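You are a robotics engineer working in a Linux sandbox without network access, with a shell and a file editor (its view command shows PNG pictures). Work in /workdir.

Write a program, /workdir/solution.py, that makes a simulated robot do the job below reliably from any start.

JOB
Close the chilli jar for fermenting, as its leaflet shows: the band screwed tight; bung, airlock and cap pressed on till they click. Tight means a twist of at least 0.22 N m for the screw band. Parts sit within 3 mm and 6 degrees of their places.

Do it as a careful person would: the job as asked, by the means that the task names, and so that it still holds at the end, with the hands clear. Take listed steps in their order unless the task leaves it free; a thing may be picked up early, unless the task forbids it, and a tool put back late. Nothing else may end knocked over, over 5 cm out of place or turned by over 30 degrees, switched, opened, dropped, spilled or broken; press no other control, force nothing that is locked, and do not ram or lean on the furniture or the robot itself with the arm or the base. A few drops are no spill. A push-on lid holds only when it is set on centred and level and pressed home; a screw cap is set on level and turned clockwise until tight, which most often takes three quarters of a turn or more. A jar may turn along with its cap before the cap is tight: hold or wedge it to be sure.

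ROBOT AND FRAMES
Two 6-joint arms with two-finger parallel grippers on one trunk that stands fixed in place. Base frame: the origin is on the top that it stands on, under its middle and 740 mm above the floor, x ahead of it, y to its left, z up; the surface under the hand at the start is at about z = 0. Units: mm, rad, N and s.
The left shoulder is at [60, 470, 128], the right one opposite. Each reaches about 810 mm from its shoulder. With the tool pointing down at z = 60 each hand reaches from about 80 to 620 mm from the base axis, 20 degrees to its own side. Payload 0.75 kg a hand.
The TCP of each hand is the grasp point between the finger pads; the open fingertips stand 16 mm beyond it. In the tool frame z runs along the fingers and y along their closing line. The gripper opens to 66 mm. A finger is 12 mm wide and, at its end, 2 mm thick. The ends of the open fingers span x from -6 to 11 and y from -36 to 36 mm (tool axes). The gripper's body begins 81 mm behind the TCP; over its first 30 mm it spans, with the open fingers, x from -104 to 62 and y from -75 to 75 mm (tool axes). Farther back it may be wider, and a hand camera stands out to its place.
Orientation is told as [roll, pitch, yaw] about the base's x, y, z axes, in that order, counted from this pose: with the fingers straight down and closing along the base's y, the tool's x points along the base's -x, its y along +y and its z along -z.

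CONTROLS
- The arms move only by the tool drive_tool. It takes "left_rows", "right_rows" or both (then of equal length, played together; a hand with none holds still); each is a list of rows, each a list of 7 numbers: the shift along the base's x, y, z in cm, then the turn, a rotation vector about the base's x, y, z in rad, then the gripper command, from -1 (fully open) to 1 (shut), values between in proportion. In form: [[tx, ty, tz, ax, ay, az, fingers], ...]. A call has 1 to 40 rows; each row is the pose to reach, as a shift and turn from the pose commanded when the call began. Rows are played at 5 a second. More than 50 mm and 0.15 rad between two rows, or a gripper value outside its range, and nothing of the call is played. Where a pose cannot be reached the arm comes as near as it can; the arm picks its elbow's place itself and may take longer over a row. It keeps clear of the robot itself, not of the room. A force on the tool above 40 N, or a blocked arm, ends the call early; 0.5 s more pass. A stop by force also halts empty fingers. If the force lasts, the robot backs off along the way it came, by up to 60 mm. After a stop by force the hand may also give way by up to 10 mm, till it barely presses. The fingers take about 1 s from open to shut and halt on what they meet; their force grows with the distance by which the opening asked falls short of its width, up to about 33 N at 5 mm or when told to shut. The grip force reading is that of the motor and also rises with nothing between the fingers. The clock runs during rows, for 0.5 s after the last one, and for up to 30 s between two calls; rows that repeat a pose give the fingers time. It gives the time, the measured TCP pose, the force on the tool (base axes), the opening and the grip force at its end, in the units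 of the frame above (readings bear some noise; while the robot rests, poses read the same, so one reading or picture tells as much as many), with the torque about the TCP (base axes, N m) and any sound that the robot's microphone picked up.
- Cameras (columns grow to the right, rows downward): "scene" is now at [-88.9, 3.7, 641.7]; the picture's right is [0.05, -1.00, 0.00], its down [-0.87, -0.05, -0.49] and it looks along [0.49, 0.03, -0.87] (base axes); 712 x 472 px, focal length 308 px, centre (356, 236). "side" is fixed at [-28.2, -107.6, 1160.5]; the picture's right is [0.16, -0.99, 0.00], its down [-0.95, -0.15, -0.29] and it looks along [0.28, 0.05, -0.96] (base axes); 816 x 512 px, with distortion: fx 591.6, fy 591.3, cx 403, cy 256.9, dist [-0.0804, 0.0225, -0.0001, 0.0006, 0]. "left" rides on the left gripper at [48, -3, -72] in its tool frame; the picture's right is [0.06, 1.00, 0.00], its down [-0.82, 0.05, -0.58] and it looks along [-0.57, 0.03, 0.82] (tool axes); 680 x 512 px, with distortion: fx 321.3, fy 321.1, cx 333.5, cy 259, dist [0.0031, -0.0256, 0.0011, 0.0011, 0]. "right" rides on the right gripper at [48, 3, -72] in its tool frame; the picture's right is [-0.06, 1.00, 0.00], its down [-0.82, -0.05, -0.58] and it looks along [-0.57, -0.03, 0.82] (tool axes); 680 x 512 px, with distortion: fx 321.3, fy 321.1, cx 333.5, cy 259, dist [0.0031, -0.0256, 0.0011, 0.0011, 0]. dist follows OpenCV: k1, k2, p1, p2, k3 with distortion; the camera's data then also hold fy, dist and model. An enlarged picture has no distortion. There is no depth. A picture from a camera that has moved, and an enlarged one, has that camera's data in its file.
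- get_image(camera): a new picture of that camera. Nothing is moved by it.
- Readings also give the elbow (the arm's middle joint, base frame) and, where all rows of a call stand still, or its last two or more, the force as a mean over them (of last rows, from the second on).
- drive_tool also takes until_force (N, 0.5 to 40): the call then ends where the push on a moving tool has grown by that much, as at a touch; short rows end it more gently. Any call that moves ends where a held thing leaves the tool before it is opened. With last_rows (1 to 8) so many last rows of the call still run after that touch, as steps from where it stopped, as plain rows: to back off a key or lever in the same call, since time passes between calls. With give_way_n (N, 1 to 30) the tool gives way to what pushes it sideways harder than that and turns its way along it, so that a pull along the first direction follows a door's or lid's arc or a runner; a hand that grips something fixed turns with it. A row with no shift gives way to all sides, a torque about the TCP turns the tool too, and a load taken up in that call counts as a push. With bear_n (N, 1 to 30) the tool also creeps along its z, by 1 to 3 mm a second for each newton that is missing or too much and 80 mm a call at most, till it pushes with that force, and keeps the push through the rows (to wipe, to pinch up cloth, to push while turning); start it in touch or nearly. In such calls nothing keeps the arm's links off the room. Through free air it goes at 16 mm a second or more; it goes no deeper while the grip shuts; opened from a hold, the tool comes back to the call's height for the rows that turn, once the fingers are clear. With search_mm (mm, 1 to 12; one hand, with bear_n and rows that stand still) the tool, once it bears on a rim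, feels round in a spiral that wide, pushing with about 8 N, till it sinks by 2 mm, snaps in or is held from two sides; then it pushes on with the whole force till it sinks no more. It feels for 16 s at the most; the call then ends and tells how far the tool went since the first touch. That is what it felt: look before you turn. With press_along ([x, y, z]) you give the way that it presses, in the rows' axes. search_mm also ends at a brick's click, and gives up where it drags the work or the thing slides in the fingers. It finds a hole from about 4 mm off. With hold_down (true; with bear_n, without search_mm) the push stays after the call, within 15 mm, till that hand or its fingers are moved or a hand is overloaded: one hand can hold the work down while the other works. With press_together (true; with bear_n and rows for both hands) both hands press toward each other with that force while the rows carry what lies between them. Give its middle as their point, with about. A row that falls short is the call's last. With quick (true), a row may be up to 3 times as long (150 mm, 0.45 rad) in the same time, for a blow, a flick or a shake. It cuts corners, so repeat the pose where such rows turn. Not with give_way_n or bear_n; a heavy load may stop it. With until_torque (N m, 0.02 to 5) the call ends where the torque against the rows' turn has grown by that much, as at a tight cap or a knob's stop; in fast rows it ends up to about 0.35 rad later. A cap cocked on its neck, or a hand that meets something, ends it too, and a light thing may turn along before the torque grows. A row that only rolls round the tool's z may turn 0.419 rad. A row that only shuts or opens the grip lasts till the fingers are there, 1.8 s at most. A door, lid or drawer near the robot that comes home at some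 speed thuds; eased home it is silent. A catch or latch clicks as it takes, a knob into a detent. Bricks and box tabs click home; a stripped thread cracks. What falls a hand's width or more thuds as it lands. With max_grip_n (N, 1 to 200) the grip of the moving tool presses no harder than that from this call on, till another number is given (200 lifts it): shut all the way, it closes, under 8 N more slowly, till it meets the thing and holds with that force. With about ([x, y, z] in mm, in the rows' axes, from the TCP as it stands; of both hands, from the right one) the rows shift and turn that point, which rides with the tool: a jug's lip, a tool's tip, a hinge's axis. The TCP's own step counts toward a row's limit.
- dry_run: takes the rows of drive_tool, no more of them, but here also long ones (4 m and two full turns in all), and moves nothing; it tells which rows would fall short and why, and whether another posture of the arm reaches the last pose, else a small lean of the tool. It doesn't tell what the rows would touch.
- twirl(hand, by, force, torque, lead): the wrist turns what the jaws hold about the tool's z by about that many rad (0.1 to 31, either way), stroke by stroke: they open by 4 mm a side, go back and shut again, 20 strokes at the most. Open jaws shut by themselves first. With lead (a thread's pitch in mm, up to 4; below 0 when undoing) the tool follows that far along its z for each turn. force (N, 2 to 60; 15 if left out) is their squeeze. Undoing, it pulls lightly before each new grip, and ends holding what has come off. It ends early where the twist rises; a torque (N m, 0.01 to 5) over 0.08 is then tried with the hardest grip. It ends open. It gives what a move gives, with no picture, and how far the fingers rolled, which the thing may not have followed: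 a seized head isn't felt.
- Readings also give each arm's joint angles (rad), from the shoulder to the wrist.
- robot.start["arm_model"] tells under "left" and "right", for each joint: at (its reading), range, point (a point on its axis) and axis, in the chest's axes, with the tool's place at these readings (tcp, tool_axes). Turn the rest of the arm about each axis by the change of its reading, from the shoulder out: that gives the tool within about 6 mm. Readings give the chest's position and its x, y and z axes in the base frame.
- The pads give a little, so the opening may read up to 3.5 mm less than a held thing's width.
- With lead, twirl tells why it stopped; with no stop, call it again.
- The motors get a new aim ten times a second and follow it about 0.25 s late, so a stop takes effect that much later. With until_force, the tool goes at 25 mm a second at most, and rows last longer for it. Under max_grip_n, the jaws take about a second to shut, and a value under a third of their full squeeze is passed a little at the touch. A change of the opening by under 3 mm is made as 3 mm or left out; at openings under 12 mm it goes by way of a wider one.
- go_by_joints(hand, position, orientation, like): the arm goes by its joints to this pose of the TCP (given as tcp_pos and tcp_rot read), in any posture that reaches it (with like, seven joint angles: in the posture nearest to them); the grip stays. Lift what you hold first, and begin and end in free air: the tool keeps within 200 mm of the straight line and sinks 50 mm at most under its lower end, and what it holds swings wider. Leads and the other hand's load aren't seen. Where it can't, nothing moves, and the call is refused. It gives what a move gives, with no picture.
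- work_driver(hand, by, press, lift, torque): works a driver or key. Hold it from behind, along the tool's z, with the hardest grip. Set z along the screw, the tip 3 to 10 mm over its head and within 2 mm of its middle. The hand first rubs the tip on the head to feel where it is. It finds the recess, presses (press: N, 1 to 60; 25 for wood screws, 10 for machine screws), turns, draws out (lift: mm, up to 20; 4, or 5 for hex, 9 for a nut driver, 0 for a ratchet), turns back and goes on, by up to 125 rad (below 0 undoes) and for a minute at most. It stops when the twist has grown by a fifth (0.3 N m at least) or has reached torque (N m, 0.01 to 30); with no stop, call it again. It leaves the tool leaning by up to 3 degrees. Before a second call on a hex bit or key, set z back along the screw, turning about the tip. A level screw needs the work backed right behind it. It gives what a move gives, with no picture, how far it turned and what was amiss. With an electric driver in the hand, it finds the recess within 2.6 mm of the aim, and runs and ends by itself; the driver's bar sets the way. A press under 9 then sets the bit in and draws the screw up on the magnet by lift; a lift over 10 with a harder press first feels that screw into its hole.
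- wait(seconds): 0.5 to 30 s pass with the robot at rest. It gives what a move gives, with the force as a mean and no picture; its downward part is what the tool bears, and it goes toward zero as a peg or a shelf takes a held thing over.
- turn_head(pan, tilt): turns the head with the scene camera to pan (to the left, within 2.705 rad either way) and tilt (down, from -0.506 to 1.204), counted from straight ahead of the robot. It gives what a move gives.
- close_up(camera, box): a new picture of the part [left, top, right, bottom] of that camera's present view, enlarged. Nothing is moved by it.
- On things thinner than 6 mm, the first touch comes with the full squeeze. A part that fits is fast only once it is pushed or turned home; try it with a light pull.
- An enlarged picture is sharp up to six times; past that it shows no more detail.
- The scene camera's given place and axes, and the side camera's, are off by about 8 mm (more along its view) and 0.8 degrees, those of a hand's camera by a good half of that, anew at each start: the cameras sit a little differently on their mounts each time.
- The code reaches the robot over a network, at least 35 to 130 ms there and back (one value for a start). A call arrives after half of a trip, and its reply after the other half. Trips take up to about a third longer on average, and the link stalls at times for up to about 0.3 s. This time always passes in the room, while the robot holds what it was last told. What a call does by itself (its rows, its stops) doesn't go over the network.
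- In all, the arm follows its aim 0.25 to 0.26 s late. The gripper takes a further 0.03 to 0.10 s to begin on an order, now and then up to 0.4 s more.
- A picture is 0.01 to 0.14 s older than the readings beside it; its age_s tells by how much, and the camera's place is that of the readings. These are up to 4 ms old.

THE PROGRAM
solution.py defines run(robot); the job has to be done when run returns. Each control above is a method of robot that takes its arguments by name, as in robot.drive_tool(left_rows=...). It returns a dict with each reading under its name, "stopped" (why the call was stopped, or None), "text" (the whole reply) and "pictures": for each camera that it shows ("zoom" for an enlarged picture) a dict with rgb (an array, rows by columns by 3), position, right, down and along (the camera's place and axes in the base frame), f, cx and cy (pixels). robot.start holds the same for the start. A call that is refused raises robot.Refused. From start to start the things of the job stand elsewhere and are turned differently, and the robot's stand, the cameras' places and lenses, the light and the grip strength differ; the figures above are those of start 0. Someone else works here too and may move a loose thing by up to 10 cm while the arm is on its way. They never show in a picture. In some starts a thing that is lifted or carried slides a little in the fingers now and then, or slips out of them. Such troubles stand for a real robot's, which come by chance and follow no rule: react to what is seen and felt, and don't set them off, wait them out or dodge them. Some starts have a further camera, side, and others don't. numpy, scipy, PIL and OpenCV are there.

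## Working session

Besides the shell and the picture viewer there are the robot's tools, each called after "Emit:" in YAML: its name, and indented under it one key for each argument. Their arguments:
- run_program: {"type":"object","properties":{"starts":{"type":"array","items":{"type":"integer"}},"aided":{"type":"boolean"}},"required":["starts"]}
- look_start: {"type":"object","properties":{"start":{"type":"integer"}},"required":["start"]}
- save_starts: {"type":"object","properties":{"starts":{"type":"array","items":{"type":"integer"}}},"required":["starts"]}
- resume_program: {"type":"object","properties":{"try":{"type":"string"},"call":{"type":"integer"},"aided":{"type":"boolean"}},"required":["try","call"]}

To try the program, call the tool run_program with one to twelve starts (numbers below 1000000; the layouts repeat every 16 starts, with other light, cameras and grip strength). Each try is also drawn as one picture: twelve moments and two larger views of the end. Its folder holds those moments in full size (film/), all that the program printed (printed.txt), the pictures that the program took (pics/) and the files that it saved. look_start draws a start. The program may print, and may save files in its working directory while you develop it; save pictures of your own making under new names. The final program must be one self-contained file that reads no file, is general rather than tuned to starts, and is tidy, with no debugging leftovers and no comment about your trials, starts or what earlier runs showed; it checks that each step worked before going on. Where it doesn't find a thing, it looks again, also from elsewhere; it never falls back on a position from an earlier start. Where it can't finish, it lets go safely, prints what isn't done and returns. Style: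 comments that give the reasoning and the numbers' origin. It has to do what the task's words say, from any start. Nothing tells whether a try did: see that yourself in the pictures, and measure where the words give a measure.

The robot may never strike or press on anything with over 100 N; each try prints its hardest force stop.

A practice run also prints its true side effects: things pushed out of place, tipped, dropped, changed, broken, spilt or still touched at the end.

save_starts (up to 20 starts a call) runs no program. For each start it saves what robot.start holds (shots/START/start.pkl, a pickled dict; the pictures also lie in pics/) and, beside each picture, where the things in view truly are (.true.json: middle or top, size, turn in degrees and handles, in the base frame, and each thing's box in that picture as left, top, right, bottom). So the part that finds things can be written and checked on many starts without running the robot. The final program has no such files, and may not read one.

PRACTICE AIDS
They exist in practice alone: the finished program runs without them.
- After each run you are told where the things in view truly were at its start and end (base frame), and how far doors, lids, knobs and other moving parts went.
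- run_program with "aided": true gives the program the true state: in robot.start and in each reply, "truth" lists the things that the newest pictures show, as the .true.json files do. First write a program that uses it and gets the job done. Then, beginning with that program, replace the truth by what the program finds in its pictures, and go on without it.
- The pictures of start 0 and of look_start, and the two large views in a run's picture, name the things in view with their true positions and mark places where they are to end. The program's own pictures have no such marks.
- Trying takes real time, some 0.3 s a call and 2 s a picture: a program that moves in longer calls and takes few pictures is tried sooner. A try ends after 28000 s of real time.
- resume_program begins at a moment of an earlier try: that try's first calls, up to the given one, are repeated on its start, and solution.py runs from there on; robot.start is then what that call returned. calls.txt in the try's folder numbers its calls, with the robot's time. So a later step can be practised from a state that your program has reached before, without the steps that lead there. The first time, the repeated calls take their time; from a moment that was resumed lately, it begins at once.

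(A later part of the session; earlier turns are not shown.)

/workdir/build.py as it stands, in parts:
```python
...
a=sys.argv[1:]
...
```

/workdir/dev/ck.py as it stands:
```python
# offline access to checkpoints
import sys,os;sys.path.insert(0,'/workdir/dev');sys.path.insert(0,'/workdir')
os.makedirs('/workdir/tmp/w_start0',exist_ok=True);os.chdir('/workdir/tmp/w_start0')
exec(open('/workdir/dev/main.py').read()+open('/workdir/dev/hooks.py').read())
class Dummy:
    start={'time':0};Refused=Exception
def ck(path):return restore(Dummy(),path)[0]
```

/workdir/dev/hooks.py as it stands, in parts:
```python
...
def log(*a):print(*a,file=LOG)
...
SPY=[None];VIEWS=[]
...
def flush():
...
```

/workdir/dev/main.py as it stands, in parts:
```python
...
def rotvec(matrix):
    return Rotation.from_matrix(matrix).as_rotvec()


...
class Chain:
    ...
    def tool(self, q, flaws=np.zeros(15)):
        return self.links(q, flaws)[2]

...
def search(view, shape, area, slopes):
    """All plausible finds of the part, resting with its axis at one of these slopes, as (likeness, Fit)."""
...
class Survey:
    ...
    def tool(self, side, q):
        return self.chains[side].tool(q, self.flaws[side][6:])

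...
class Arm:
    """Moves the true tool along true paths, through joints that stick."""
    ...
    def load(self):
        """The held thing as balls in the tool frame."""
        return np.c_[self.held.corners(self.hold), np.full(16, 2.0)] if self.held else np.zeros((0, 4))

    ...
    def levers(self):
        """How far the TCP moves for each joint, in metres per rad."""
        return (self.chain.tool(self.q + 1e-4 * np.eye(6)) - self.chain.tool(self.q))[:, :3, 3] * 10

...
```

```bash
cd /workdir && sed -n 80,140p dev/hooks.py | cut -c1-260; cat build.py
```

```text
def _wrap(cls,name,before=None,after=None):
    f=getattr(cls,name)
    def g(self,*a,**k):
        if before:before(self,*a,**k)
        r=f(self,*a,**k)
        if after:after(self,r,*a,**k)
        return r
    setattr(cls,name,g)
def _step(job,th):
    JOB[0]=job;save('%03d'%SPY[0].n,job);log('STEP',th.name,'t',SPY[0].t,'cpu',round(time.process_time()))
_wrap(Job,'next_step',_step)
_wrap(Job,'look_round',None,lambda j,r:state(j))
_wrap(Job,'pick',lambda j,t,g:log('PICK',t.name,g.arm.side,'cost',round(g.cost,1),'lean',round(np.degrees(angle(g.hold[:3,2],-Z))),'at',t.pose[:3,3].round(),t.pose[:3,2].round(2),'q',j.survey.joints(g.arm.side,g.tool)))
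_wrap(Job,'set_on',lambda j,a,T:log('SETON',a.held.name,'q',j.survey.joints(a.side,T)))
_wrap(Job,'put_down',lambda j,a,T,R:log('PUTDOWN',a.held.name,R[:3,3].round(),R[:3,2].round(2)))
_wrap(Job,'find',lambda j,t:log('FIND',t.name,t.former),lambda j,r,t:log('FOUND',t.name,t.pose[:3,3].round(),t.pose[:3,2].round(2),t.level))
_wrap(Job,'see_hold',lambda j,a,v:setattr(a,'h0',a.hold),lambda j,r,a,v:log('HOLD',a.held.name,r,'d',(a.hold-a.h0)[:3,3].round(1),'tilt',round(np.degrees(angle(a.hold[:3,2],a.h0[:3,2])),1),'w',a.width))
_wrap(Job,"aim",None,lambda j,r,a,_:log('AIM',r.round(1),'mark',j.bench.jar.pose[:3,3].round(1)))
_wrap(Arm,'lower',None,lambda a,r,T,*b:log('LOWER',(a.tool-T)[:3,3].round(1)))
_lk=likeness
def likeness(view,shape,T):
    r=_lk(view,shape,T);log(f'  v{view.n} {nm_(shape)} like {r:.2f}');return r
_run=run
def run(robot):
    try:
        if RESUME:
            job,more=restore(robot,RESUME)
            try:
                for name in PARTS:
                    if not job.bench.things[name].home:job.persist(job.next_step,job.bench.things[name])
                    if name==UPTO:break
            except Trouble as t:print('not done',name,t)
            for a in job.arms:job.withdraw(a)
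        else:
            SPY[0]=Spy(robot);_run(SPY[0])
    except Exception:traceback.print_exc();log(traceback.format_exc())
    flush();log('END',SPY[0].t,'cpu',round(time.process_time()))
    import collections;print(dict(collections.Counter(l.strip()[8:] for l in open('log.txt') if l.startswith('TROUBLE'))))
_wrap(Arm,'nestle',None,lambda a,r,T,rad:log('NESTLE',rad,(a.tool-T)[:3,3].round(1)))
import glob,sys
src=''.join(open(f).read() for f in sorted(glob.glob('/workdir/src/[a-z]_*.py')))
open('/workdir/dev/main.py','w').write(src.rstrip()+'\n')
a=sys.argv[1:]
if a and a[0]=='final':open('/workdir/solution.py','w').write(src.rstrip()+'\n')
elif a:
    res=None if a[0]=='dev' else '%s/ck_%03d.pkl'%(glob.glob('/workdir/runs/%s*'%a[0])[0].split('/')[-1],int(a[1]))
    open('/workdir/solution.py','w').write(src+open('/workdir/dev/hooks.py').read()+'\nRESUME=%r;UPTO=%r\n'%(res,a[2] if len(a)>2 else None))
```

```bash
cd /workdir && cat >> dev/hooks.py <<'E'
_play=Arm.play;PLAYS=open('plays.pkl','wb')
def _pl(a,path,push=None,**o):
    d=dict(side=a.side,q0=a.q,l0=a.lead,s0=a.strain,path=np.array(path),push=push,held=a.held and a.held.name,who=traceback.extract_stack(limit=3)[0].name)
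    r=_play(a,path,push,**o);d.update(n=SPY[0].n,q1=a.q,l1=a.lead,s1=a.strain,F=a.force,J=a.levers());pickle.dump(d,PLAYS);PLAYS.flush();return r
Arm.play=_pl
E
python3 build.py dev
```

```text
(no output)
```

Emit:
run_program:
  starts: [64,65,66,67,60,75]

```text
start 64: the program ran to its end; ended at 808 s after 516 calls; force stops 0; side effects: none; picture: runs/036_start64/film.png
truly, at the start (base frame, mm): chilli jar middle [244.0, 145.0, 53.0], turned 110.0 degrees; stoneware weight middle [338.0, 231.0, 11.0], turned -140.0 degrees; rubber seal middle [140.0, 297.0, 18.0], turned 55.0 degrees; lid insert middle [382.0, 151.0, 9.0], turned -54.0 degrees; airlock float middle [292.0, -2.0, 18.0], turned -159.0 degrees; screw band middle [383.0, 362.0, 10.0], turned -52.0 degrees; rubber bung middle [447.0, -39.0, 9.0], turned 165.0 degrees; airlock middle [201.0, -90.0, 16.0], turned -40.0 degrees; airlock cap middle [203.0, 41.0, 7.0], turned -119.0 degrees; airlock holder middle [370.0, -15.0, 13.0], turned -90.0 degrees; fermenting jar leaflet middle [614.0, 255.0, 133.0], turned -89.0 degrees; seal rest middle [140.0, 297.0, 8.0], turned 55.0 degrees; coffee tower leaflet middle [586.0, -200.0, 133.0], turned 90.0 degrees; oak stave middle [377.0, -349.0, 49.0], turned 180.0 degrees; oak stave middle [423.0, -349.0, 49.0], turned 180.0 degrees; wing nut middle [260.0, -355.0, 11.0], turned -180.0 degrees
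truly, at the end (base frame, mm): chilli jar middle [239.0, 146.0, 53.0], turned 89.0 degrees; stoneware weight middle [240.0, 148.0, 91.0], turned 110.0 degrees; rubber seal middle [239.0, 146.0, 106.0], turned 36.0 degrees; lid insert middle [239.0, 145.0, 112.0], turned -119.0 degrees; airlock float middle [240.0, 147.0, 156.0], turned 139.0 degrees; screw band middle [239.0, 146.0, 105.0], turned -142.0 degrees; rubber bung middle [239.0, 145.0, 122.0], turned 0.0 degrees; airlock middle [239.0, 145.0, 148.0], turned 45.0 degrees; airlock cap middle [239.0, 145.0, 179.0], turned -93.0 degrees; oak stave middle [377.0, -425.0, 49.0], turned 180.0 degrees; oak stave middle [377.0, -387.0, 49.0], turned 180.0 degrees; oak stave middle [423.0, -425.0, 49.0], turned 180.0 degrees; oak stave middle [377.0, -349.0, 49.0], turned 180.0 degrees; oak stave middle [423.0, -387.0, 49.0], turned 180.0 degrees; top hoop middle [255.0, -470.0, 7.0], turned 90.0 degrees; oak stave middle [423.0, -349.0, 49.0], turned 180.0 degrees
{'the left arm does not get to its pose': 1}

start 65: the program ran to its end; ended at 1028 s after 637 calls; force stops 0; side effects: none; picture: runs/036_start65/film.png
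truly, at the start (base frame, mm): chilli jar middle [191.0, 40.0, 53.0], turned 118.0 degrees; stoneware weight middle [412.0, 370.0, 11.0], turned -41.0 degrees; rubber seal middle [282.0, 394.0, 18.0], turned 78.0 degrees; lid insert middle [314.0, 305.0, 9.0], turned -84.0 degrees; airlock float middle [217.0, 194.0, 18.0], turned -146.0 degrees; screw band middle [302.0, 211.0, 10.0], turned -152.0 degrees; rubber bung middle [261.0, 273.0, 9.0], turned -40.0 degrees; airlock middle [450.0, -103.0, 16.0], turned -16.0 degrees; airlock cap middle [104.0, -121.0, 7.0], turned 39.0 degrees; oak stave middle [377.0, -425.0, 49.0], turned 180.0 degrees; oak stave middle [377.0, -387.0, 49.0], turned 180.0 degrees; oak stave middle [423.0, -425.0, 49.0], turned 180.0 degrees; oak stave middle [377.0, -349.0, 49.0], turned 180.0 degrees; oak stave middle [423.0, -387.0, 49.0], turned 180.0 degrees; top hoop middle [255.0, -470.0, 7.0], turned 90.0 degrees; oak stave middle [423.0, -349.0, 49.0], turned 180.0 degrees
truly, at the end (base frame, mm): chilli jar middle [183.0, 46.0, 53.0], turned 86.0 degrees; stoneware weight middle [183.0, 45.0, 91.0], turned -52.0 degrees; rubber seal middle [183.0, 46.0, 106.0], turned -9.0 degrees; lid insert middle [184.0, 45.0, 112.0], turned -147.0 degrees; airlock float middle [183.0, 45.0, 156.0], turned -177.0 degrees; screw band middle [183.0, 46.0, 105.0], turned 110.0 degrees; rubber bung middle [184.0, 45.0, 122.0], turned 15.0 degrees; airlock middle [184.0, 45.0, 148.0], turned -33.0 degrees; airlock cap middle [184.0, 45.0, 179.0], turned 83.0 degrees; oak stave middle [377.0, -425.0, 49.0], turned 180.0 degrees; oak stave middle [377.0, -387.0, 49.0], turned 180.0 degrees; oak stave middle [423.0, -425.0, 49.0], turned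 180.0 degrees; oak stave middle [377.0, -349.0, 49.0], turned 180.0 degrees; oak stave middle [423.0, -387.0, 49.0], turned 180.0 degrees; top hoop middle [255.0, -470.0, 7.0], turned 90.0 degrees; oak stave middle [423.0, -349.0, 49.0], turned 180.0 degrees
{'the weight is not in its seat': 1, 'the fingers have not closed on the seal': 1, 'the seal has left the fingers': 1, 'the bung lies the other way round': 1}

start 66: the program ran to its end; ended at 759 s after 473 calls; force stops 0; side effects: none; picture: runs/036_start66/film.png
truly, at the start (base frame, mm): chilli jar middle [246.0, 176.0, 53.0], turned -141.0 degrees; stoneware weight middle [362.0, 274.0, 11.0], turned 36.0 degrees; rubber seal middle [210.0, 343.0, 18.0], turned 98.0 degrees; lid insert middle [455.0, 103.0, 9.0], turned 126.0 degrees; airlock float middle [269.0, 91.0, 18.0], turned 94.0 degrees; screw band middle [339.0, 375.0, 10.0], turned -92.0 degrees; rubber bung middle [219.0, -53.0, 9.0], turned -27.0 degrees; airlock middle [201.0, 244.0, 16.0], turned 12.0 degrees; airlock cap middle [283.0, -137.0, 7.0], turned -107.0 degrees; oak stave middle [377.0, -425.0, 49.0], turned 180.0 degrees; oak stave middle [377.0, -387.0, 49.0], turned 180.0 degrees; oak stave middle [423.0, -425.0, 49.0], turned 180.0 degrees; oak stave middle [377.0, -349.0, 49.0], turned 180.0 degrees; oak stave middle [423.0, -387.0, 49.0], turned 180.0 degrees; seal rest middle [210.0, 343.0, 8.0], turned 98.0 degrees; top hoop middle [255.0, -470.0, 7.0], turned 90.0 degrees
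truly, at the end (base frame, mm): chilli jar middle [243.0, 175.0, 53.0], turned -154.0 degrees; stoneware weight middle [242.0, 175.0, 91.0], turned 8.0 degrees; rubber seal middle [242.0, 174.0, 106.0], turned 56.0 degrees; lid insert middle [242.0, 175.0, 112.0], turned -128.0 degrees; airlock float middle [241.0, 175.0, 156.0], turned 78.0 degrees; screw band middle [243.0, 175.0, 105.0], turned -168.0 degrees; rubber bung middle [242.0, 175.0, 122.0], turned -13.0 degrees; airlock middle [242.0, 175.0, 148.0], turned 58.0 degrees; airlock cap middle [242.0, 175.0, 179.0], turned -176.0 degrees; oak stave middle [377.0, -425.0, 49.0], turned 180.0 degrees; oak stave middle [377.0, -387.0, 49.0], turned 180.0 degrees; oak stave middle [423.0, -425.0, 49.0], turned 180.0 degrees; oak stave middle [377.0, -349.0, 49.0], turned 180.0 degrees; oak stave middle [423.0, -387.0, 49.0], turned 180.0 degrees; top hoop middle [255.0, -470.0, 7.0], turned 90.0 degrees; oak stave middle [423.0, -349.0, 49.0], turned 180.0 degrees
{}

start 67: the program ran to its end; ended at 1260 s after 813 calls; force stops 0; side effects: none; picture: runs/036_start67/film.png
truly, at the start (base frame, mm): chilli jar middle [139.0, 13.0, 53.0], turned -37.0 degrees; stoneware weight middle [346.0, 130.0, 11.0], turned 85.0 degrees; rubber seal middle [263.0, 368.0, 18.0], turned 75.0 degrees; lid insert middle [80.0, 149.0, 9.0], turned 92.0 degrees; airlock float middle [215.0, 270.0, 18.0], turned -121.0 degrees; screw band middle [327.0, 228.0, 10.0], turned -92.0 degrees; rubber bung middle [284.0, 205.0, 9.0], turned 38.0 degrees; airlock middle [203.0, -61.0, 16.0], turned 124.0 degrees; airlock cap middle [461.0, 216.0, 7.0], turned -3.0 degrees; oak stave middle [377.0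, -425.0, 49.0], turned 180.0 degrees; oak stave middle [377.0, -387.0, 49.0], turned 180.0 degrees; oak stave middle [423.0, -425.0, 49.0], turned 180.0 degrees; oak stave middle [377.0, -349.0, 49.0], turned 180.0 degrees; oak stave middle [423.0, -387.0, 49.0], turned 180.0 degrees; top hoop middle [255.0, -470.0, 7.0], turned 90.0 degrees; oak stave middle [423.0, -349.0, 49.0], turned 180.0 degrees
truly, at the end (base frame, mm): chilli jar middle [226.0, 21.0, 53.0], turned 115.0 degrees; stoneware weight middle [226.0, 21.0, 91.0], turned -154.0 degrees; rubber seal middle [226.0, 21.0, 106.0], turned 163.0 degrees; lid insert middle [226.0, 21.0, 112.0], turned 148.0 degrees; airlock float middle [215.0, 270.0, 18.0], turned -121.0 degrees; screw band middle [226.0, 21.0, 105.0], turned -73.0 degrees; rubber bung middle [284.0, 205.0, 9.0], turned 38.0 degrees; airlock middle [203.0, -61.0, 16.0], turned 124.0 degrees; airlock cap middle [461.0, 216.0, 7.0], turned -3.0 degrees; oak stave middle [377.0, -425.0, 49.0], turned 180.0 degrees; oak stave middle [377.0, -387.0, 49.0], turned 180.0 degrees; oak stave middle [423.0, -425.0, 49.0], turned 180.0 degrees; oak stave middle [377.0, -349.0, 49.0], turned 180.0 degrees; oak stave middle [423.0, -387.0, 49.0], turned 180.0 degrees; top hoop middle [255.0, -470.0, 7.0], turned 90.0 degrees; oak stave middle [423.0, -349.0, 49.0], turned 180.0 degrees
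Not done: band, bung, airlock, float, cap (forty steps did not bring it home).
{'forty steps did not bring it home': 1}

start 60: the program ran to its end; ended at 717 s after 478 calls; force stops 0; side effects: none; picture: runs/036_start60/film.png
truly, at the start (base frame, mm): chilli jar middle [197.0, 215.0, 53.0], turned -112.0 degrees; stoneware weight middle [415.0, 395.0, 11.0], turned 55.0 degrees; rubber seal middle [202.0, 383.0, 18.0], turned 80.0 degrees; lid insert middle [311.0, 129.0, 9.0], turned -51.0 degrees; airlock float middle [420.0, 85.0, 18.0], turned 27.0 degrees; screw band middle [305.0, 413.0, 10.0], turned 116.0 degrees; rubber bung middle [437.0, 241.0, 9.0], turned -78.0 degrees; airlock middle [182.0, 80.0, 16.0], turned -144.0 degrees; airlock cap middle [229.0, -147.0, 7.0], turned 158.0 degrees; oak stave middle [377.0, -425.0, 49.0], turned 180.0 degrees; oak stave middle [377.0, -387.0, 49.0], turned 180.0 degrees; seal rest middle [202.0, 383.0, 8.0], turned 80.0 degrees; oak stave middle [423.0, -425.0, 49.0], turned 180.0 degrees; oak stave middle [377.0, -349.0, 49.0], turned 180.0 degrees; oak stave middle [423.0, -387.0, 49.0], turned 180.0 degrees; top hoop middle [255.0, -470.0, 7.0], turned 90.0 degrees
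truly, at the end (base frame, mm): chilli jar middle [200.0, 218.0, 53.0], turned -125.0 degrees; stoneware weight middle [199.0, 217.0, 91.0], turned 72.0 degrees; rubber seal middle [200.0, 217.0, 106.0], turned 34.0 degrees; lid insert middle [200.0, 217.0, 112.0], turned -83.0 degrees; airlock float middle [201.0, 217.0, 156.0], turned 46.0 degrees; screw band middle [200.0, 218.0, 105.0], turned 38.0 degrees; rubber bung middle [200.0, 217.0, 122.0], turned -46.0 degrees; airlock middle [200.0, 217.0, 148.0], turned 179.0 degrees; airlock cap middle [200.0, 217.0, 179.0], turned 175.0 degrees; oak stave middle [377.0, -425.0, 49.0], turned 180.0 degrees; oak stave middle [377.0, -387.0, 49.0], turned 180.0 degrees; oak stave middle [423.0, -425.0, 49.0], turned 180.0 degrees; oak stave middle [377.0, -349.0, 49.0], turned 180.0 degrees; top hoop middle [255.0, -470.0, 7.0], turned 90.0 degrees; oak stave middle [423.0, -387.0, 49.0], turned 180.0 degrees; oak stave middle [423.0, -349.0, 49.0], turned 180.0 degrees
{}

start 75: the program ran to its end; ended at 1002 s after 621 calls; force stops 1, the hardest at 40 N; side effects: none; picture: runs/036_start75/film.png
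truly, at the start (base frame, mm): chilli jar middle [218.0, 196.0, 53.0], turned -33.0 degrees; stoneware weight middle [409.0, 369.0, 11.0], turned 179.0 degrees; rubber seal middle [240.0, 331.0, 18.0], turned 86.0 degrees; lid insert middle [269.0, -47.0, 9.0], turned -100.0 degrees; airlock float middle [326.0, 196.0, 18.0], turned 116.0 degrees; screw band middle [433.0, 104.0, 10.0], turned -169.0 degrees; rubber bung middle [458.0, 37.0, 9.0], turned -158.0 degrees; airlock middle [194.0, -101.0, 16.0], turned 117.0 degrees; airlock cap middle [331.0, -235.0, 7.0], turned -63.0 degrees; oak stave middle [377.0, -475.0, 49.0], turned 180.0 degrees; oak stave middle [377.0, -437.0, 49.0], turned 180.0 degrees; oak stave middle [377.0, -399.0, 49.0], turned 180.0 degrees; seal rest middle [240.0, 331.0, 8.0], turned 86.0 degrees; oak stave middle [423.0, -475.0, 49.0], turned 180.0 degrees; oak stave middle [423.0, -437.0, 49.0], turned 180.0 degrees; oak stave middle [423.0, -399.0, 49.0], turned 180.0 degrees
truly, at the end (base frame, mm): chilli jar middle [228.0, 194.0, 53.0], turned -93.0 degrees; stoneware weight middle [227.0, 194.0, 91.0], turned 150.0 degrees; rubber seal middle [228.0, 194.0, 106.0], turned -6.0 degrees; lid insert middle [228.0, 194.0, 112.0], turned -146.0 degrees; airlock float middle [228.0, 194.0, 156.0], turned 76.0 degrees; screw band middle [228.0, 194.0, 105.0], turned 135.0 degrees; rubber bung middle [228.0, 194.0, 122.0], turned -134.0 degrees; airlock middle [228.0, 194.0, 148.0], turned -77.0 degrees; airlock cap middle [228.0, 194.0, 179.0], turned -70.0 degrees; oak stave middle [377.0, -475.0, 49.0], turned 180.0 degrees; oak stave middle [377.0, -437.0, 49.0], turned 180.0 degrees; oak stave middle [377.0, -399.0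, 49.0], turned 180.0 degrees; oak stave middle [423.0, -475.0, 49.0], turned 180.0 degrees; oak stave middle [423.0, -437.0, 49.0], turned 180.0 degrees; oak stave middle [423.0, -399.0, 49.0], turned 180.0 degrees; wing nut middle [260.0, -405.0, 11.0], turned -180.0 degrees
{'the left arm was stopped: stopped in row 6 (left hand): the force on the tool passed its limit at 40 N (the readings are from after the stop); the commanded pose is now the measured one': 1, 'the bung is not where it was': 1}
```

```bash
cd /workdir && for s in 67 75 64 65 66 60; do echo "== $s"; grep -a "^twist\|^STEP band" runs/036_start$s/log.txt | awk '/^STEP/{printf "| "} /^twist/{printf "%.2f/%.1f/%.1f/%.0f ", $3,$4,$5,$6} END {print ""}' | cut -c1-1500; done; grep -a -A14 "^CHECK band" runs/036_start67/log.txt | grep -a -v "like\|sup" | sed -n 1,1p; awk '/^twist/{c++} c>=14 && c<=30' runs/036_start67/log.txt | grep -a "^  #\|twist" | cut -c1-135 | head -50
```

```text
== 67
| | | 0.11/2.0/1.3/28 0.17/1.8/1.4/25 0.11/1.6/1.6/25 0.19/1.4/1.6/25 0.18/1.3/1.6/28 0.20/1.2/1.7/25 0.17/1.1/1.6/29 0.18/1.1/1.6/27 0.19/1.0/1.2/27 0.18/0.9/1.1/30 0.09/0.8/0.7/29 0.20/0.5/0.4/28 0.20/0.3/0.2/33 0.13/0.0/0.2/30 0.16/-0.6/0.4/33 0.17/-0.7/0.3/31 0.33/-0.3/2.4/29 0.35/-0.5/4.6/33 | 0.36/-0.1/5.2/31 | 0.35/-0.3/6.3/33 | 0.45/-0.3/5.7/32 | 0.41/-0.3/5.5/35 | 0.41/-0.2/4.8/35 | 0.37/-0.2/5.5/34 | 0.43/0.2/4.1/34 | 0.44/0.1/6.1/31 | 0.50/-0.1/5.2/36 | 0.46/-0.1/6.4/35 | 0.43/-0.2/5.4/32 | 0.42/0.0/4.7/36 | 0.46/-0.1/5.3/36 | 0.39/0.2/5.6/32 | 0.42/0.1/5.8/34 | 0.41/0.2/5.5/38 | 0.40/0.0/5.7/32 | 0.38/0.6/5.0/32 | 0.42/0.1/5.6/34 | 0.41/0.3/6.1/33 | 0.42/0.3/5.8/33 | 0.43/0.4/5.4/31 | 0.36/0.0/5.3/31 | 0.40/0.4/6.0/33 | 0.41/-0.1/5.4/35 | 0.44/0.3/5.5/32 | 0.38/0.4/6.0/32 | 0.45/0.3/6.0/31 | 0.43/0.4/6.1/33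 | 0.41/0.5/6.3/34 | 0.45/0.5/6.3/31 | 0.42/0.4/5.9/32 | 0.47/0.4/5.3/33 | 0.44/0.5/6.5/34 | 0.42/0.6/6.0/30 | 0.38/0.7/5.1/33 | 0.46/0.7/5.4/35 
== 75
| | | 0.18/1.8/0.3/34 0.16/1.7/0.5/32 0.15/1.5/0.7/38 0.17/1.1/0.9/38 0.22/1.0/1.1/38 0.20/0.9/1.4/30 0.20/0.8/1.3/31 0.20/0.7/1.2/30 0.11/0.5/1.1/31 0.16/0.2/1.1/30 0.14/-0.0/1.4/30 0.09/-0.1/1.5/33 0.09/-0.2/1.7/30 0.15/-0.3/1.8/32 0.24/-0.3/1.7/27 0.50/-0.5/2.0/28 | 0.44/-0.5/3.7/34 | 0.54/-0.8/3.9/35 | 0.26/-0.5/2.6/31 0.37/-0.5/4.2/33 | 0.48/-0.7/4.1/35 | 0.42/-0.5/3.1/35 0.37/-0.4/3.1/26 | 
== 64
| | | 0.14/2.7/1.6/31 0.16/2.6/1.5/24 0.17/2.5/1.5/25 0.17/2.3/1.4/25 0.17/2.1/1.3/27 0.13/1.9/1.2/31 0.14/1.7/1.1/28 0.17/1.6/1.0/26 0.15/1.4/0.6/29 0.15/1.3/0.5/25 0.14/1.1/0.3/28 0.17/0.9/0.1/28 0.16/1.0/0.2/28 0.17/0.8/0.0/27 0.23/0.7/0.3/28 0.47/0.3/1.2/28 0.57/0.5/0.4/37 | 
== 65
| | | 0.15/-0.1/0.6/30 0.12/-0.2/0.7/27 0.10/-0.3/1.0/31 0.10/-0.6/1.4/26 0.13/-0.8/1.6/30 0.13/-0.9/1.5/27 0.07/-1.1/1.8/34 0.12/-1.3/1.9/28 0.11/-1.3/2.4/26 0.13/-1.5/2.5/26 0.14/-1.6/2.4/26 0.10/-1.9/2.3/29 0.06/-2.0/2.1/30 0.13/-2.2/2.0/32 0.08/-2.3/2.0/30 0.23/-2.1/2.5/27 0.39/-2.5/4.4/31 | 0.36/-2.5/2.4/29 0.31/-2.5/3.9/26 | 0.38/-2.3/3.6/29 | 0.36/-2.5/3.3/29 0.34/-2.5/4.5/28 | 
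== 66
| | | 0.13/0.6/0.7/29 0.13/0.5/0.9/32 0.12/0.3/1.3/34 0.18/0.2/1.5/26 0.12/-0.0/1.4/30 0.14/-0.1/1.7/27 0.14/-0.4/2.1/32 0.13/-0.5/2.3/28 0.11/-0.8/2.2/28 0.13/-0.9/2.4/30 0.12/-0.8/2.3/26 0.13/-0.9/2.3/26 0.13/-1.0/2.4/27 0.10/-1.2/2.2/27 0.25/-1.3/2.2/28 0.37/-1.7/3.0/32 0.57/-1.6/2.7/36 | 
== 60
| | | 0.09/0.7/1.8/31 0.12/0.6/1.8/25 0.08/0.5/1.9/25 0.07/0.3/1.9/29 0.07/0.3/1.5/28 0.09/0.2/1.5/26 0.07/-0.0/1.4/29 0.09/-0.3/1.2/26 0.08/-0.6/1.0/30 0.03/-0.7/0.9/27 0.05/-0.9/0.7/25 0.12/-1.1/0.5/24 0.05/-1.3/0.5/25 0.15/-1.5/0.3/24 0.16/-1.8/0.3/26 0.41/-1.9/0.6/30 0.49/-1.9/2.4/39 | 
CHECK band [0.01 0.03 2.36] 0.6071680591125904 2.4161565534584923 0.8603579134954557
twist 3.37 0.13 0.04619433782315241 0.16233584058332215 29.9 28
  #265 t467 l n6 [-1.03  0.04 -0.52]  p [141.7, 18.2, 127.4] F [1.7, -4.3, 32.7] T [-0.26, -0.68, 0.16] w 49.8 0.0
twist 3.62 0.16 -0.5515031148290177 0.38912594885788926 32.7 28
  #266 t469 l n6 [ 0.42  0.34 -0.44]  p [141.6, 18.3, 127.3] F [1.0, 4.7, 30.6] T [-0.56, -0.58, 0.17] w 50.1 0.5
twist 3.87 0.17 -0.6517257532605925 0.26955569276638397 30.6 28
  #267 t471 l n6 [ 0.13 -0.05 -0.11]  p [143.2, 19.9, 127.7] F [0.5, 4.1, 29.2] T [-0.71, -0.49, 0.33] w 49.8 0.0
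twist 4.12 0.33 -0.2984237343167706 2.440872667587509 29.2 30
  #268 t473 l n6 [-1.03  0.13 -2.59]  p [145.5, 20.1, 127.5] F [2.0, 2.5, 32.9] T [-0.69, -0.41, 0.35] w 49.6 0.2
twist 4.24 0.35 -0.49633231091536345 4.551695621630952 32.9 32
  #269 t474 l n5 [11.58 -8.43 40.79]  p [145.0, 21.5, 128.0] F [-0.7, 7.1, -3.0] T [-0.14, 0.01, 0.02] w 50.1 0.1
  #270 t476 l n4 [ 0.06  0.05 41.54]  p [145.1, 20.5, 160.3] F [-0.7, 0.7, -3.4] T [-0.12, -0.03, 0.08] w 50.1 0.2
  #271 t481 l n22 [-2.42 -2.25  1.21]  p [145.7, 19.1, 165.0] F [1.0, 0.9, -3.0] T [0.02, -0.05, -0.15] w 50.1 0.1
  #272 t486 l n23 [-4.26  1.88 -6.75]  p [140.9, 18.5, 159.8] F [2.8, -8.1, 0.9] T [0.08, -0.02, -0.14] w 50.1 0.1
  #273 t488 l n6 [ 2.49 -2.72  7.62]  p [143.7, 17.8, 163.1] F [1.1, 0.8, -4.4] T [-0.09, -0.03, -0.09] w 50.1 0.1
  #274 t489 l n2 [0. 0. 0.]  p [143.6, 17.7, 163.5] F [1.1, 1.1, -4.1] T [-0.09, -0.01, -0.07] w 66.1 0.0
  #276 t491 l n2 [0. 0. 0.]  p [143.6, 17.5, 164.0] F [0.0, 0.1, -3.5] T [-0.07, 0.0, -0.05] w 50.1 0.0
  #277 t492 l n3 [ -2.19   1.16 -34.4 ]  p [142.2, 17.7, 142.8] F [1.2, -0.4, 2.3] T [0.12, -0.02, 0.03] w 50.1 0.1
  #278 t493 l n2 [-0.17  0.67 -2.9 ]  p [141.9, 18.1, 139.3] F [0.3, -0.6, 2.8] T [-0.05, -0.02, 0.08] w 50.1 0.1
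  #279 t494 l n2 [ 0.58  0.42 -5.17]  p [141.7, 18.9, 132.9] F [0.3, -3.3, 2.7] T [0.1, 0.03, -0.06] w 50.1 0.1
  #280 t496 l n6 [-0.09  0.14 -6.34]  p [141.6, 18.8, 128.2] F [0.4, 0.3, 3.0] T [0.02, 0.02, -0.04] w 50.1 0.0
  #281 t498 l n6 [ 0.44  0.1  -1.95]  p [141.4, 19.1, 127.6] F [0.0, -2.7, 7.6] T [0.04, -0.06, 0.0] w 49.8 0.0
  #282 t500 l n6 [ 1.   -1.02  1.36]  p [141.4, 19.1, 127.6] F [-2.1, 5.4, 3.5] T [-0.09, -0.08, -0.02] w 50.1 0.2
  #283 t501 l n6 [ -1.78   5.11 -16.19]  p [141.5, 19.1, 127.6] F [1.1, -0.9, 19.8] T [-0.07, -0.4, -0.06] w 50.1 0.0
  #284 t503 l n6 [ -1.6    4.59 -14.81]  p [145.4, 22.4, 127.9] F [-0.8, 7.7, 30.6] T [-0.42, -0.81, 0.36] w 49.8 0.1
twist 0.25 0.36 -0.10066843250567103 5.201291813386754 30.6 30
  #285 t505 l n5 [ 7.31 -6.53 39.  ]  p [144.7, 22.8, 128.0] F [-0.7, 3.6, -1.7] T [-0.11, -0.02, 0.01] w 50.1 0.4
  #286 t506 l n4 [ 0.08 -0.05 41.15]  p [144.4, 22.3, 161.5] F [0.7, 0.5, -4.5] T [-0.08, -0.04, -0.11] w 50.1 0.0
  #287 t508 l n6 [-4.29 -5.55  1.49]  p [143.0, 16.5, 165.3] F [1.3, -4.0, -1.7] T [0.08, 0.03, -0.11] w 50.1 0.1
  #288 t509 l n2 [0. 0. 0.]  p [142.9, 16.1, 165.7] F [1.9, -6.8, -0.9] T [0.09, 0.01, -0.14] w 66.1 0.1
  #290 t511 l n2 [0. 0. 0.]  p [142.7, 16.7, 166.5] F [1.2, -1.7, -2.1] T [0.07, 0.02, -0.1] w 50.1 0.0
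  #291 t512 l n3 [  4.9    3.87 -35.76]  p [143.0, 18.6, 143.1] F [-0.2, -2.0, 2.5] T [0.09, 0.0, -0.05] w 50.1 0.0
  #292 t513 l n2 [ 1.27 -2.81  1.2 ]  p [143.5, 18.7, 139.3] F [-1.6, 10.4, -2.0] T [-0.1, 0.01, -0.03] w 50.1 0.1
  #293 t514 l n2 [ 0.15  2.53 -9.84]  p [143.6, 18.3, 134.5] F [-1.2, -1.6, 3.3] T [0.1, 0.02, 0.09] w 50.1 0.1
  #294 t516 l n6 [ 0.19  0.75 -6.34]  p [144.3, 18.7, 127.7] F [0.0, -1.2, 3.0] T [0.06, 0.02, 0.11] w 50.1 0.1
  #295 t518 l n6 [-0.01  0.01 -3.59]  p [144.6, 18.6, 127.5] F [0.1, -2.4, 10.6] T [0.12, -0.12, 0.08] w 49.8 0.0
  #296 t520 l n6 [ -2.26   3.76 -14.95]  p [144.7, 18.8, 127.4] F [-1.2, 2.3, 17.8] T [-0.15, -0.5, -0.09] w 49.8 0.0
  #297 t522 l n6 [ -4.64   4.02 -14.91]  p [149.7, 21.5, 127.7] F [0.2, 4.4, 32.7] T [-0.42, -0.85, 0.35] w 49.8 0.1
twist 0.25 0.35 -0.2703276818009499 6.345236905011203 32.7 30
  #298 t523 l n5 [11.45 -7.02 39.08]  p [148.9, 22.6, 128.2] F [-1.2, 5.2, -1.9] T [-0.15, -0.01, -0.1] w 50.1 0.3
  #299 t524 l n4 [ 0.06 -0.01 41.53]  p [149.4, 22.2, 159.4] F [-0.3, -0.6, -4.2] T [-0.09, -0.06, 0.01] w 50.1 0.0
  #300 t526 l n6 [-6.06 -4.94  3.56]  p [147.5, 16.8, 163.9] F [1.0, 0.3, -4.4] T [-0.11, -0.04, -0.14] w 50.1 0.1
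  #301 t528 l n2 [0. 0. 0.]  p [147.5, 16.6, 164.3] F [-0.1, 1.1, -3.1] T [-0.07, -0.04, -0.06] w 66.1 0.1
  #303 t529 l n2 [0. 0. 0.]  p [147.2, 16.5, 165.0] F [0.3, 1.1, -4.2] T [-0.06, -0.04, -0.07] w 50.1 0.2
  #304 t530 l n3 [  3.86   4.16 -35.09]  p [146.7, 19.2, 143.5] F [-0.7, -0.3, 3.2] T [0.1, -0.06, -0.01] w 50.1 0.0
  #305 t532 l n2 [ 1.83 -0.12 -3.61]  p [148.4, 18.9, 139.7] F [0.6, -1.3, 3.0] T [0.06, 0.1, 0.09] w 50.1 0.1
  #306 t532 l n2 [-1.46 -0.05 -5.84]  p [148.2, 19.4, 133.8] F [-0.3, -0.7, 2.8] T [0.12, -0.06, 0.11] w 50.1 0.1
  #307 t534 l n6 [-2.96 -0.22 -6.31]  p [148.3, 20.0, 127.6] F [0.5, -1.0, 3.4] T [-0.01, -0.04, -0.01] w 50.1 0.2
  #308 t536 l n6 [-0.09 -0.   -2.9 ]  p [148.4, 19.9, 127.5] F [1.2, -3.5, 10.0] T [0.1, -0.08, -0.02] w 49.8 0.0
  #309 t538 l n6 [ -2.8    3.69 -14.94]  p [148.5, 19.9, 127.4] F [2.0, -0.2, 20.5] T [0.06, -0.31, 0.04] w 50.1 0.0
  #310 t540 l n6 [ -2.6    4.36 -14.96]  p [152.6, 21.9, 127.7] F [1.0, 3.4, 32.5] T [-0.37, -0.64, 0.45] w 50.1 0.2
```

```bash
cd /workdir && cat > tmp/t3.py <<'E'
exec(open('/workdir/dev/ck.py').read())
import glob
def plays(run):
    f=open(f'/workdir/runs/{run}/plays.pkl','rb');o=[]
    while True:
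        try:o.append(pickle.load(f))
        except EOFError:return o
for run in ('036_start67','036_start65','036_start64'):
    P=plays(run);job=ck(run+'/'+os.path.basename(sorted(glob.glob(f'/workdir/runs/{run}/ck_2*'))[-1]))
    L=open(f'/workdir/runs/{run}/log.txt').read().split('\n')
    ns={int(re.match(r'\s+#(\d+)',L[i-1]).group(1)):(l.split()[2],re.search(r'T \[(.*?)\]',L[i-1]).group(1)) for i,l in enumerate(L) if l.startswith('twist')}
    print(run)
    for d in [d for d in P if d['n'] in ns][:21:1 if '67' in run else 2]:
        G=job.survey.tool(d['side'],d['path'][-1]);A=job.survey.tool(d['side'],d['q1']);e=rotvec(A[:3,:3]@G[:3,:3].T)
        T=np.array(eval(ns[d['n']][1]))
        print(d['n'],ns[d['n']][0],'x',G[:2,0].round(1),'rock mrad',(e@G[:3,:3]*1000).round(),'T tool',(T@G[:3,:3]).round(2)[:2],'off',((A-G)[:3,3]@G[:3,:3]).round(1),'dq',((d['q1']-d['path'][-1])*1000).round())
E
python3 tmp/t3.py
```

```text
036_start67
251 0.11 x [-0.3 -1. ] rock mrad [ 4.  8. -8.] T tool [0.68 0.13] off [-1.  -0.7 -0.4] dq [ -2.  -9.  13.  -0. -13.   5.]
252 0.17 x [-0.5 -0.9] rock mrad [ 2.  6. -7.] T tool [0.41 0.04] off [-1.2 -0.7 -0.2] dq [-4. -6.  9.  2. -8.  3.]
253 0.11 x [-0.7 -0.7] rock mrad [ 3.  7. -7.] T tool [0.31 0.13] off [-1.5 -0.7 -0.2] dq [-5. -5.  8.  4. -8.  1.]
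254 0.19 x [-0.9 -0.5] rock mrad [  4.   6. -12.] T tool [-0.17  0.12] off [-1.5 -0.4 -0.2] dq [-5. -5.  8.  4. -9.  6.]
255 0.18 x [-0.9 -0.4] rock mrad [  5.   7. -12.] T tool [-0.34  0.15] off [-1.6 -0.2 -0.3] dq [-6. -6.  8.  5. -9.  6.]
256 0.2 x [-1.  -0.2] rock mrad [  6.   8. -13.] T tool [-0.43  0.08] off [-1.7  0.2 -0.3] dq [-7. -5.  7.  8. -7.  4.]
257 0.17 x [-1.   0.1] rock mrad [  8.   6. -11.] T tool [-0.7   0.15] off [-1.6  0.4 -0.3] dq [-7. -4.  6.  8. -7.  3.]
258 0.18 x [-0.9  0.3] rock mrad [ 11.   5. -12.] T tool [-0.59  0.22] off [-1.5  0.6 -0.4] dq [-8. -4.  6. 10. -8.  3.]
259 0.19 x [-0.8  0.5] rock mrad [  7.   5. -10.] T tool [-0.5   0.24] off [-1.1  0.5 -0.3] dq [-6.  0. -1.  8. -0.  2.]
260 0.18 x [-0.7  0.7] rock mrad [  6.   1. -13.] T tool [-0.55  0.17] off [-1.   0.4 -0.3] dq [-4.  0. -1.  6. -2.  7.]
261 0.09 x [-0.5  0.9] rock mrad [ 6. -1. -8.] T tool [-0.6  -0.03] off [-0.6  0.4 -0.3] dq [-3. -1. -0.  5. -2.  3.]
262 0.2 x [-0.2  1. ] rock mrad [ 6.  0. -5.] T tool [-0.56 -0.09] off [-0.1  0.4 -0.1] dq [-3.  0. -0.  6. -0.  1.]
263 0.2 x [0. 1.] rock mrad [ 5.  1. -1.] T tool [-0.61  0.18] off [ 0.2  0.1 -0.2] dq [-2.  0. -1.  5.  2. -2.]
264 0.13 x [0.3 1. ] rock mrad [ 0. -1. -2.] T tool [-0.7   0.14] off [ 0.   0.2 -0.2] dq [-1. -1.  0.  1. -1.  1.]
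265 0.16 x [0.5 0.9] rock mrad [ 0. -1. -2.] T tool [-0.72  0.1 ] off [0.1 0.4 0.2] dq [-1.  0.  1.  1. -2.  0.]
266 0.17 x [0.7 0.7] rock mrad [-1. -2. -3.] T tool [-0.81 -0.01] off [ 0.2  0.2 -0.3] dq [-1. -1.  1.  1. -1.  2.]
267 0.33 x [0.8 0.5] rock mrad [  5.   3. -10.] T tool [-0.86  0.04] off [ 2.4 -0.3 -0.8] dq [-4. -1. -1. -0.  8.  6.]
268 0.35 x [0.9 0.4] rock mrad [  4.   2. -20.] T tool [-0.8   0.07] off [ 4.5  0.2 -0.2] dq [-9. -0. -0. -1.  5. 11.]
284 0.36 x [-0.3 -1. ] rock mrad [ -8.  -8. -22.] T tool [0.9  0.18] off [-4.6 -2.4 -0.7] dq [-11.  -4.   4.   4.  11.  10.]
297 0.35 x [-0.3 -1. ] rock mrad [ -3.  -7. -23.] T tool [0.93 0.17] off [-4.3 -4.6 -0.6] dq [-13.  -1.  -1.  -0.  10.  10.]
310 0.45 x [-0.3 -1. ] rock mrad [  0.  -7. -24.] T tool [0.72 0.18] off [-4.  -4.  -0.7] dq [-10.  -2.   1.  -4.   7.  15.]
036_start65
298 0.15 x [-0.2 -1. ] rock mrad [ 6. -2.  7.] T tool [-0.55  0.24] off [-0.6  0.2 -0.3] dq [ 3. -3.  4. -7. -2. -3.]
300 0.1 x [-0.7 -0.7] rock mrad [ 5. -9.  5.] T tool [-0.5   0.22] off [-1.   0.3 -0.3] dq [  3.  -3.   3. -10.   0.  -0.]
302 0.13 x [-0.9 -0.3] rock mrad [  0. -13.   6.] T tool [-0.35  0.18] off [-1.5  0.5 -0.2] dq [  3.  -2.   2. -14.  -0.  -1.]
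304 0.07 x [-1.   0.2] rock mrad [ -6. -14.   8.] T tool [-0.05  0.04] off [-1.6  0.8 -0.2] dq [  3.  -1.   1. -15.  -1.  -2.]
306 0.11 x [-0.8  0.6] rock mrad [-10. -11.   3.] T tool [ 0.45 -0.22] off [-1.6  1.8 -0.4] dq [  1.  -1.   0. -15.  -2.   1.]
308 0.14 x [-0.4  0.9] rock mrad [-13.  -8.  -1.] T tool [ 0.6  -0.13] off [-1.1  2.2 -0.3] dq [  1.  -1.   1. -14.  -6.   5.]
310 0.06 x [0.1 1. ] rock mrad [-13.  -3.  -1.] T tool [0.6  0.03] off [-0.2  2.1 -0.3] dq [  1.  -2.   2. -11.  -7.   4.]
312 0.08 x [0.6 0.8] rock mrad [-14.   5.  -1.] T tool [0.7  0.16] off [ 0.4  1.9 -0.3] dq [  2.  -1.   1. -13.  -7.   6.]
314 0.39 x [0.8 0.6] rock mrad [-5.  8.  4.] T tool [ 0.35 -0.01] off [-4.1 -1.6  0. ] dq [ 14.  -2.   3. -10.  -3.  12.]
329 0.31 x [-0.3 -0.9] rock mrad [8. 6. 2.] T tool [-0.24  0.22] off [ 3.   2.5 -0.4] dq [ 10.  -4.   4.  -3. -10.   9.]
358 0.36 x [-0.2 -1. ] rock mrad [15. 10. -5.] T tool [-0.58  0.29] off [ 3.3  0.  -0.2] dq [  7.  -1.   1.  -8. -16.  14.]
036_start64
233 0.14 x [-0. -1.] rock mrad [-4.  0. -1.] T tool [0.49 0.07] off [-0.9  1.4 -0.2] dq [ 0. -4.  4.  3.  1.  1.]
235 0.17 x [-0.5 -0.9] rock mrad [-2.  1. -9.] T tool [0.28 0.21] off [-0.5  1.5 -0.3] dq [ 0. -4.  4.  2.  1.  9.]
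237 0.17 x [-0.9 -0.5] rock mrad [ -2.  -0. -12.] T tool [0.11 0.19] off [-0.1  1.3 -0.2] dq [-0. -3.  3. -0.  2. 12.]
239 0.14 x [-1. -0.] rock mrad [ -0.   2. -11.] T tool [-0.01  0.28] off [ 0.2  1.1 -0.2] dq [-2. -3.  3.  1.  1.  9.]
241 0.15 x [-0.9  0.4] rock mrad [ 0. -1. -4.] T tool [-0.28  0.22] off [ 0.3  0.5 -0.2] dq [-1. -2.  2. -0. -1.  4.]
243 0.14 x [-0.6  0.8] rock mrad [ 1. -2. -1.] T tool [-0.32  0.29] off [ 0.2  0.1 -0.2] dq [-1. -2.  2.  1. -2. -0.]
245 0.16 x [-0.1  1. ] rock mrad [ 1. -3. -4.] T tool [-0.15  0.23] off [ 0.1  0.1 -0.5] dq [-2. -2.  1.  3. -1.  1.]
247 0.23 x [0.4 0.9] rock mrad [ 1. -3. -3.] T tool [-0.06  0.22] off [-0.2 -0.1 -0.3] dq [-1. -1.  0.  3. -1.  1.]
249 0.57 x [0.7 0.7] rock mrad [ -1.  -4. -18.] T tool [0.2  0.13] off [-0.2 -0.4 -0.6] dq [-1. -3.  2.  3. -2. 16.]
```

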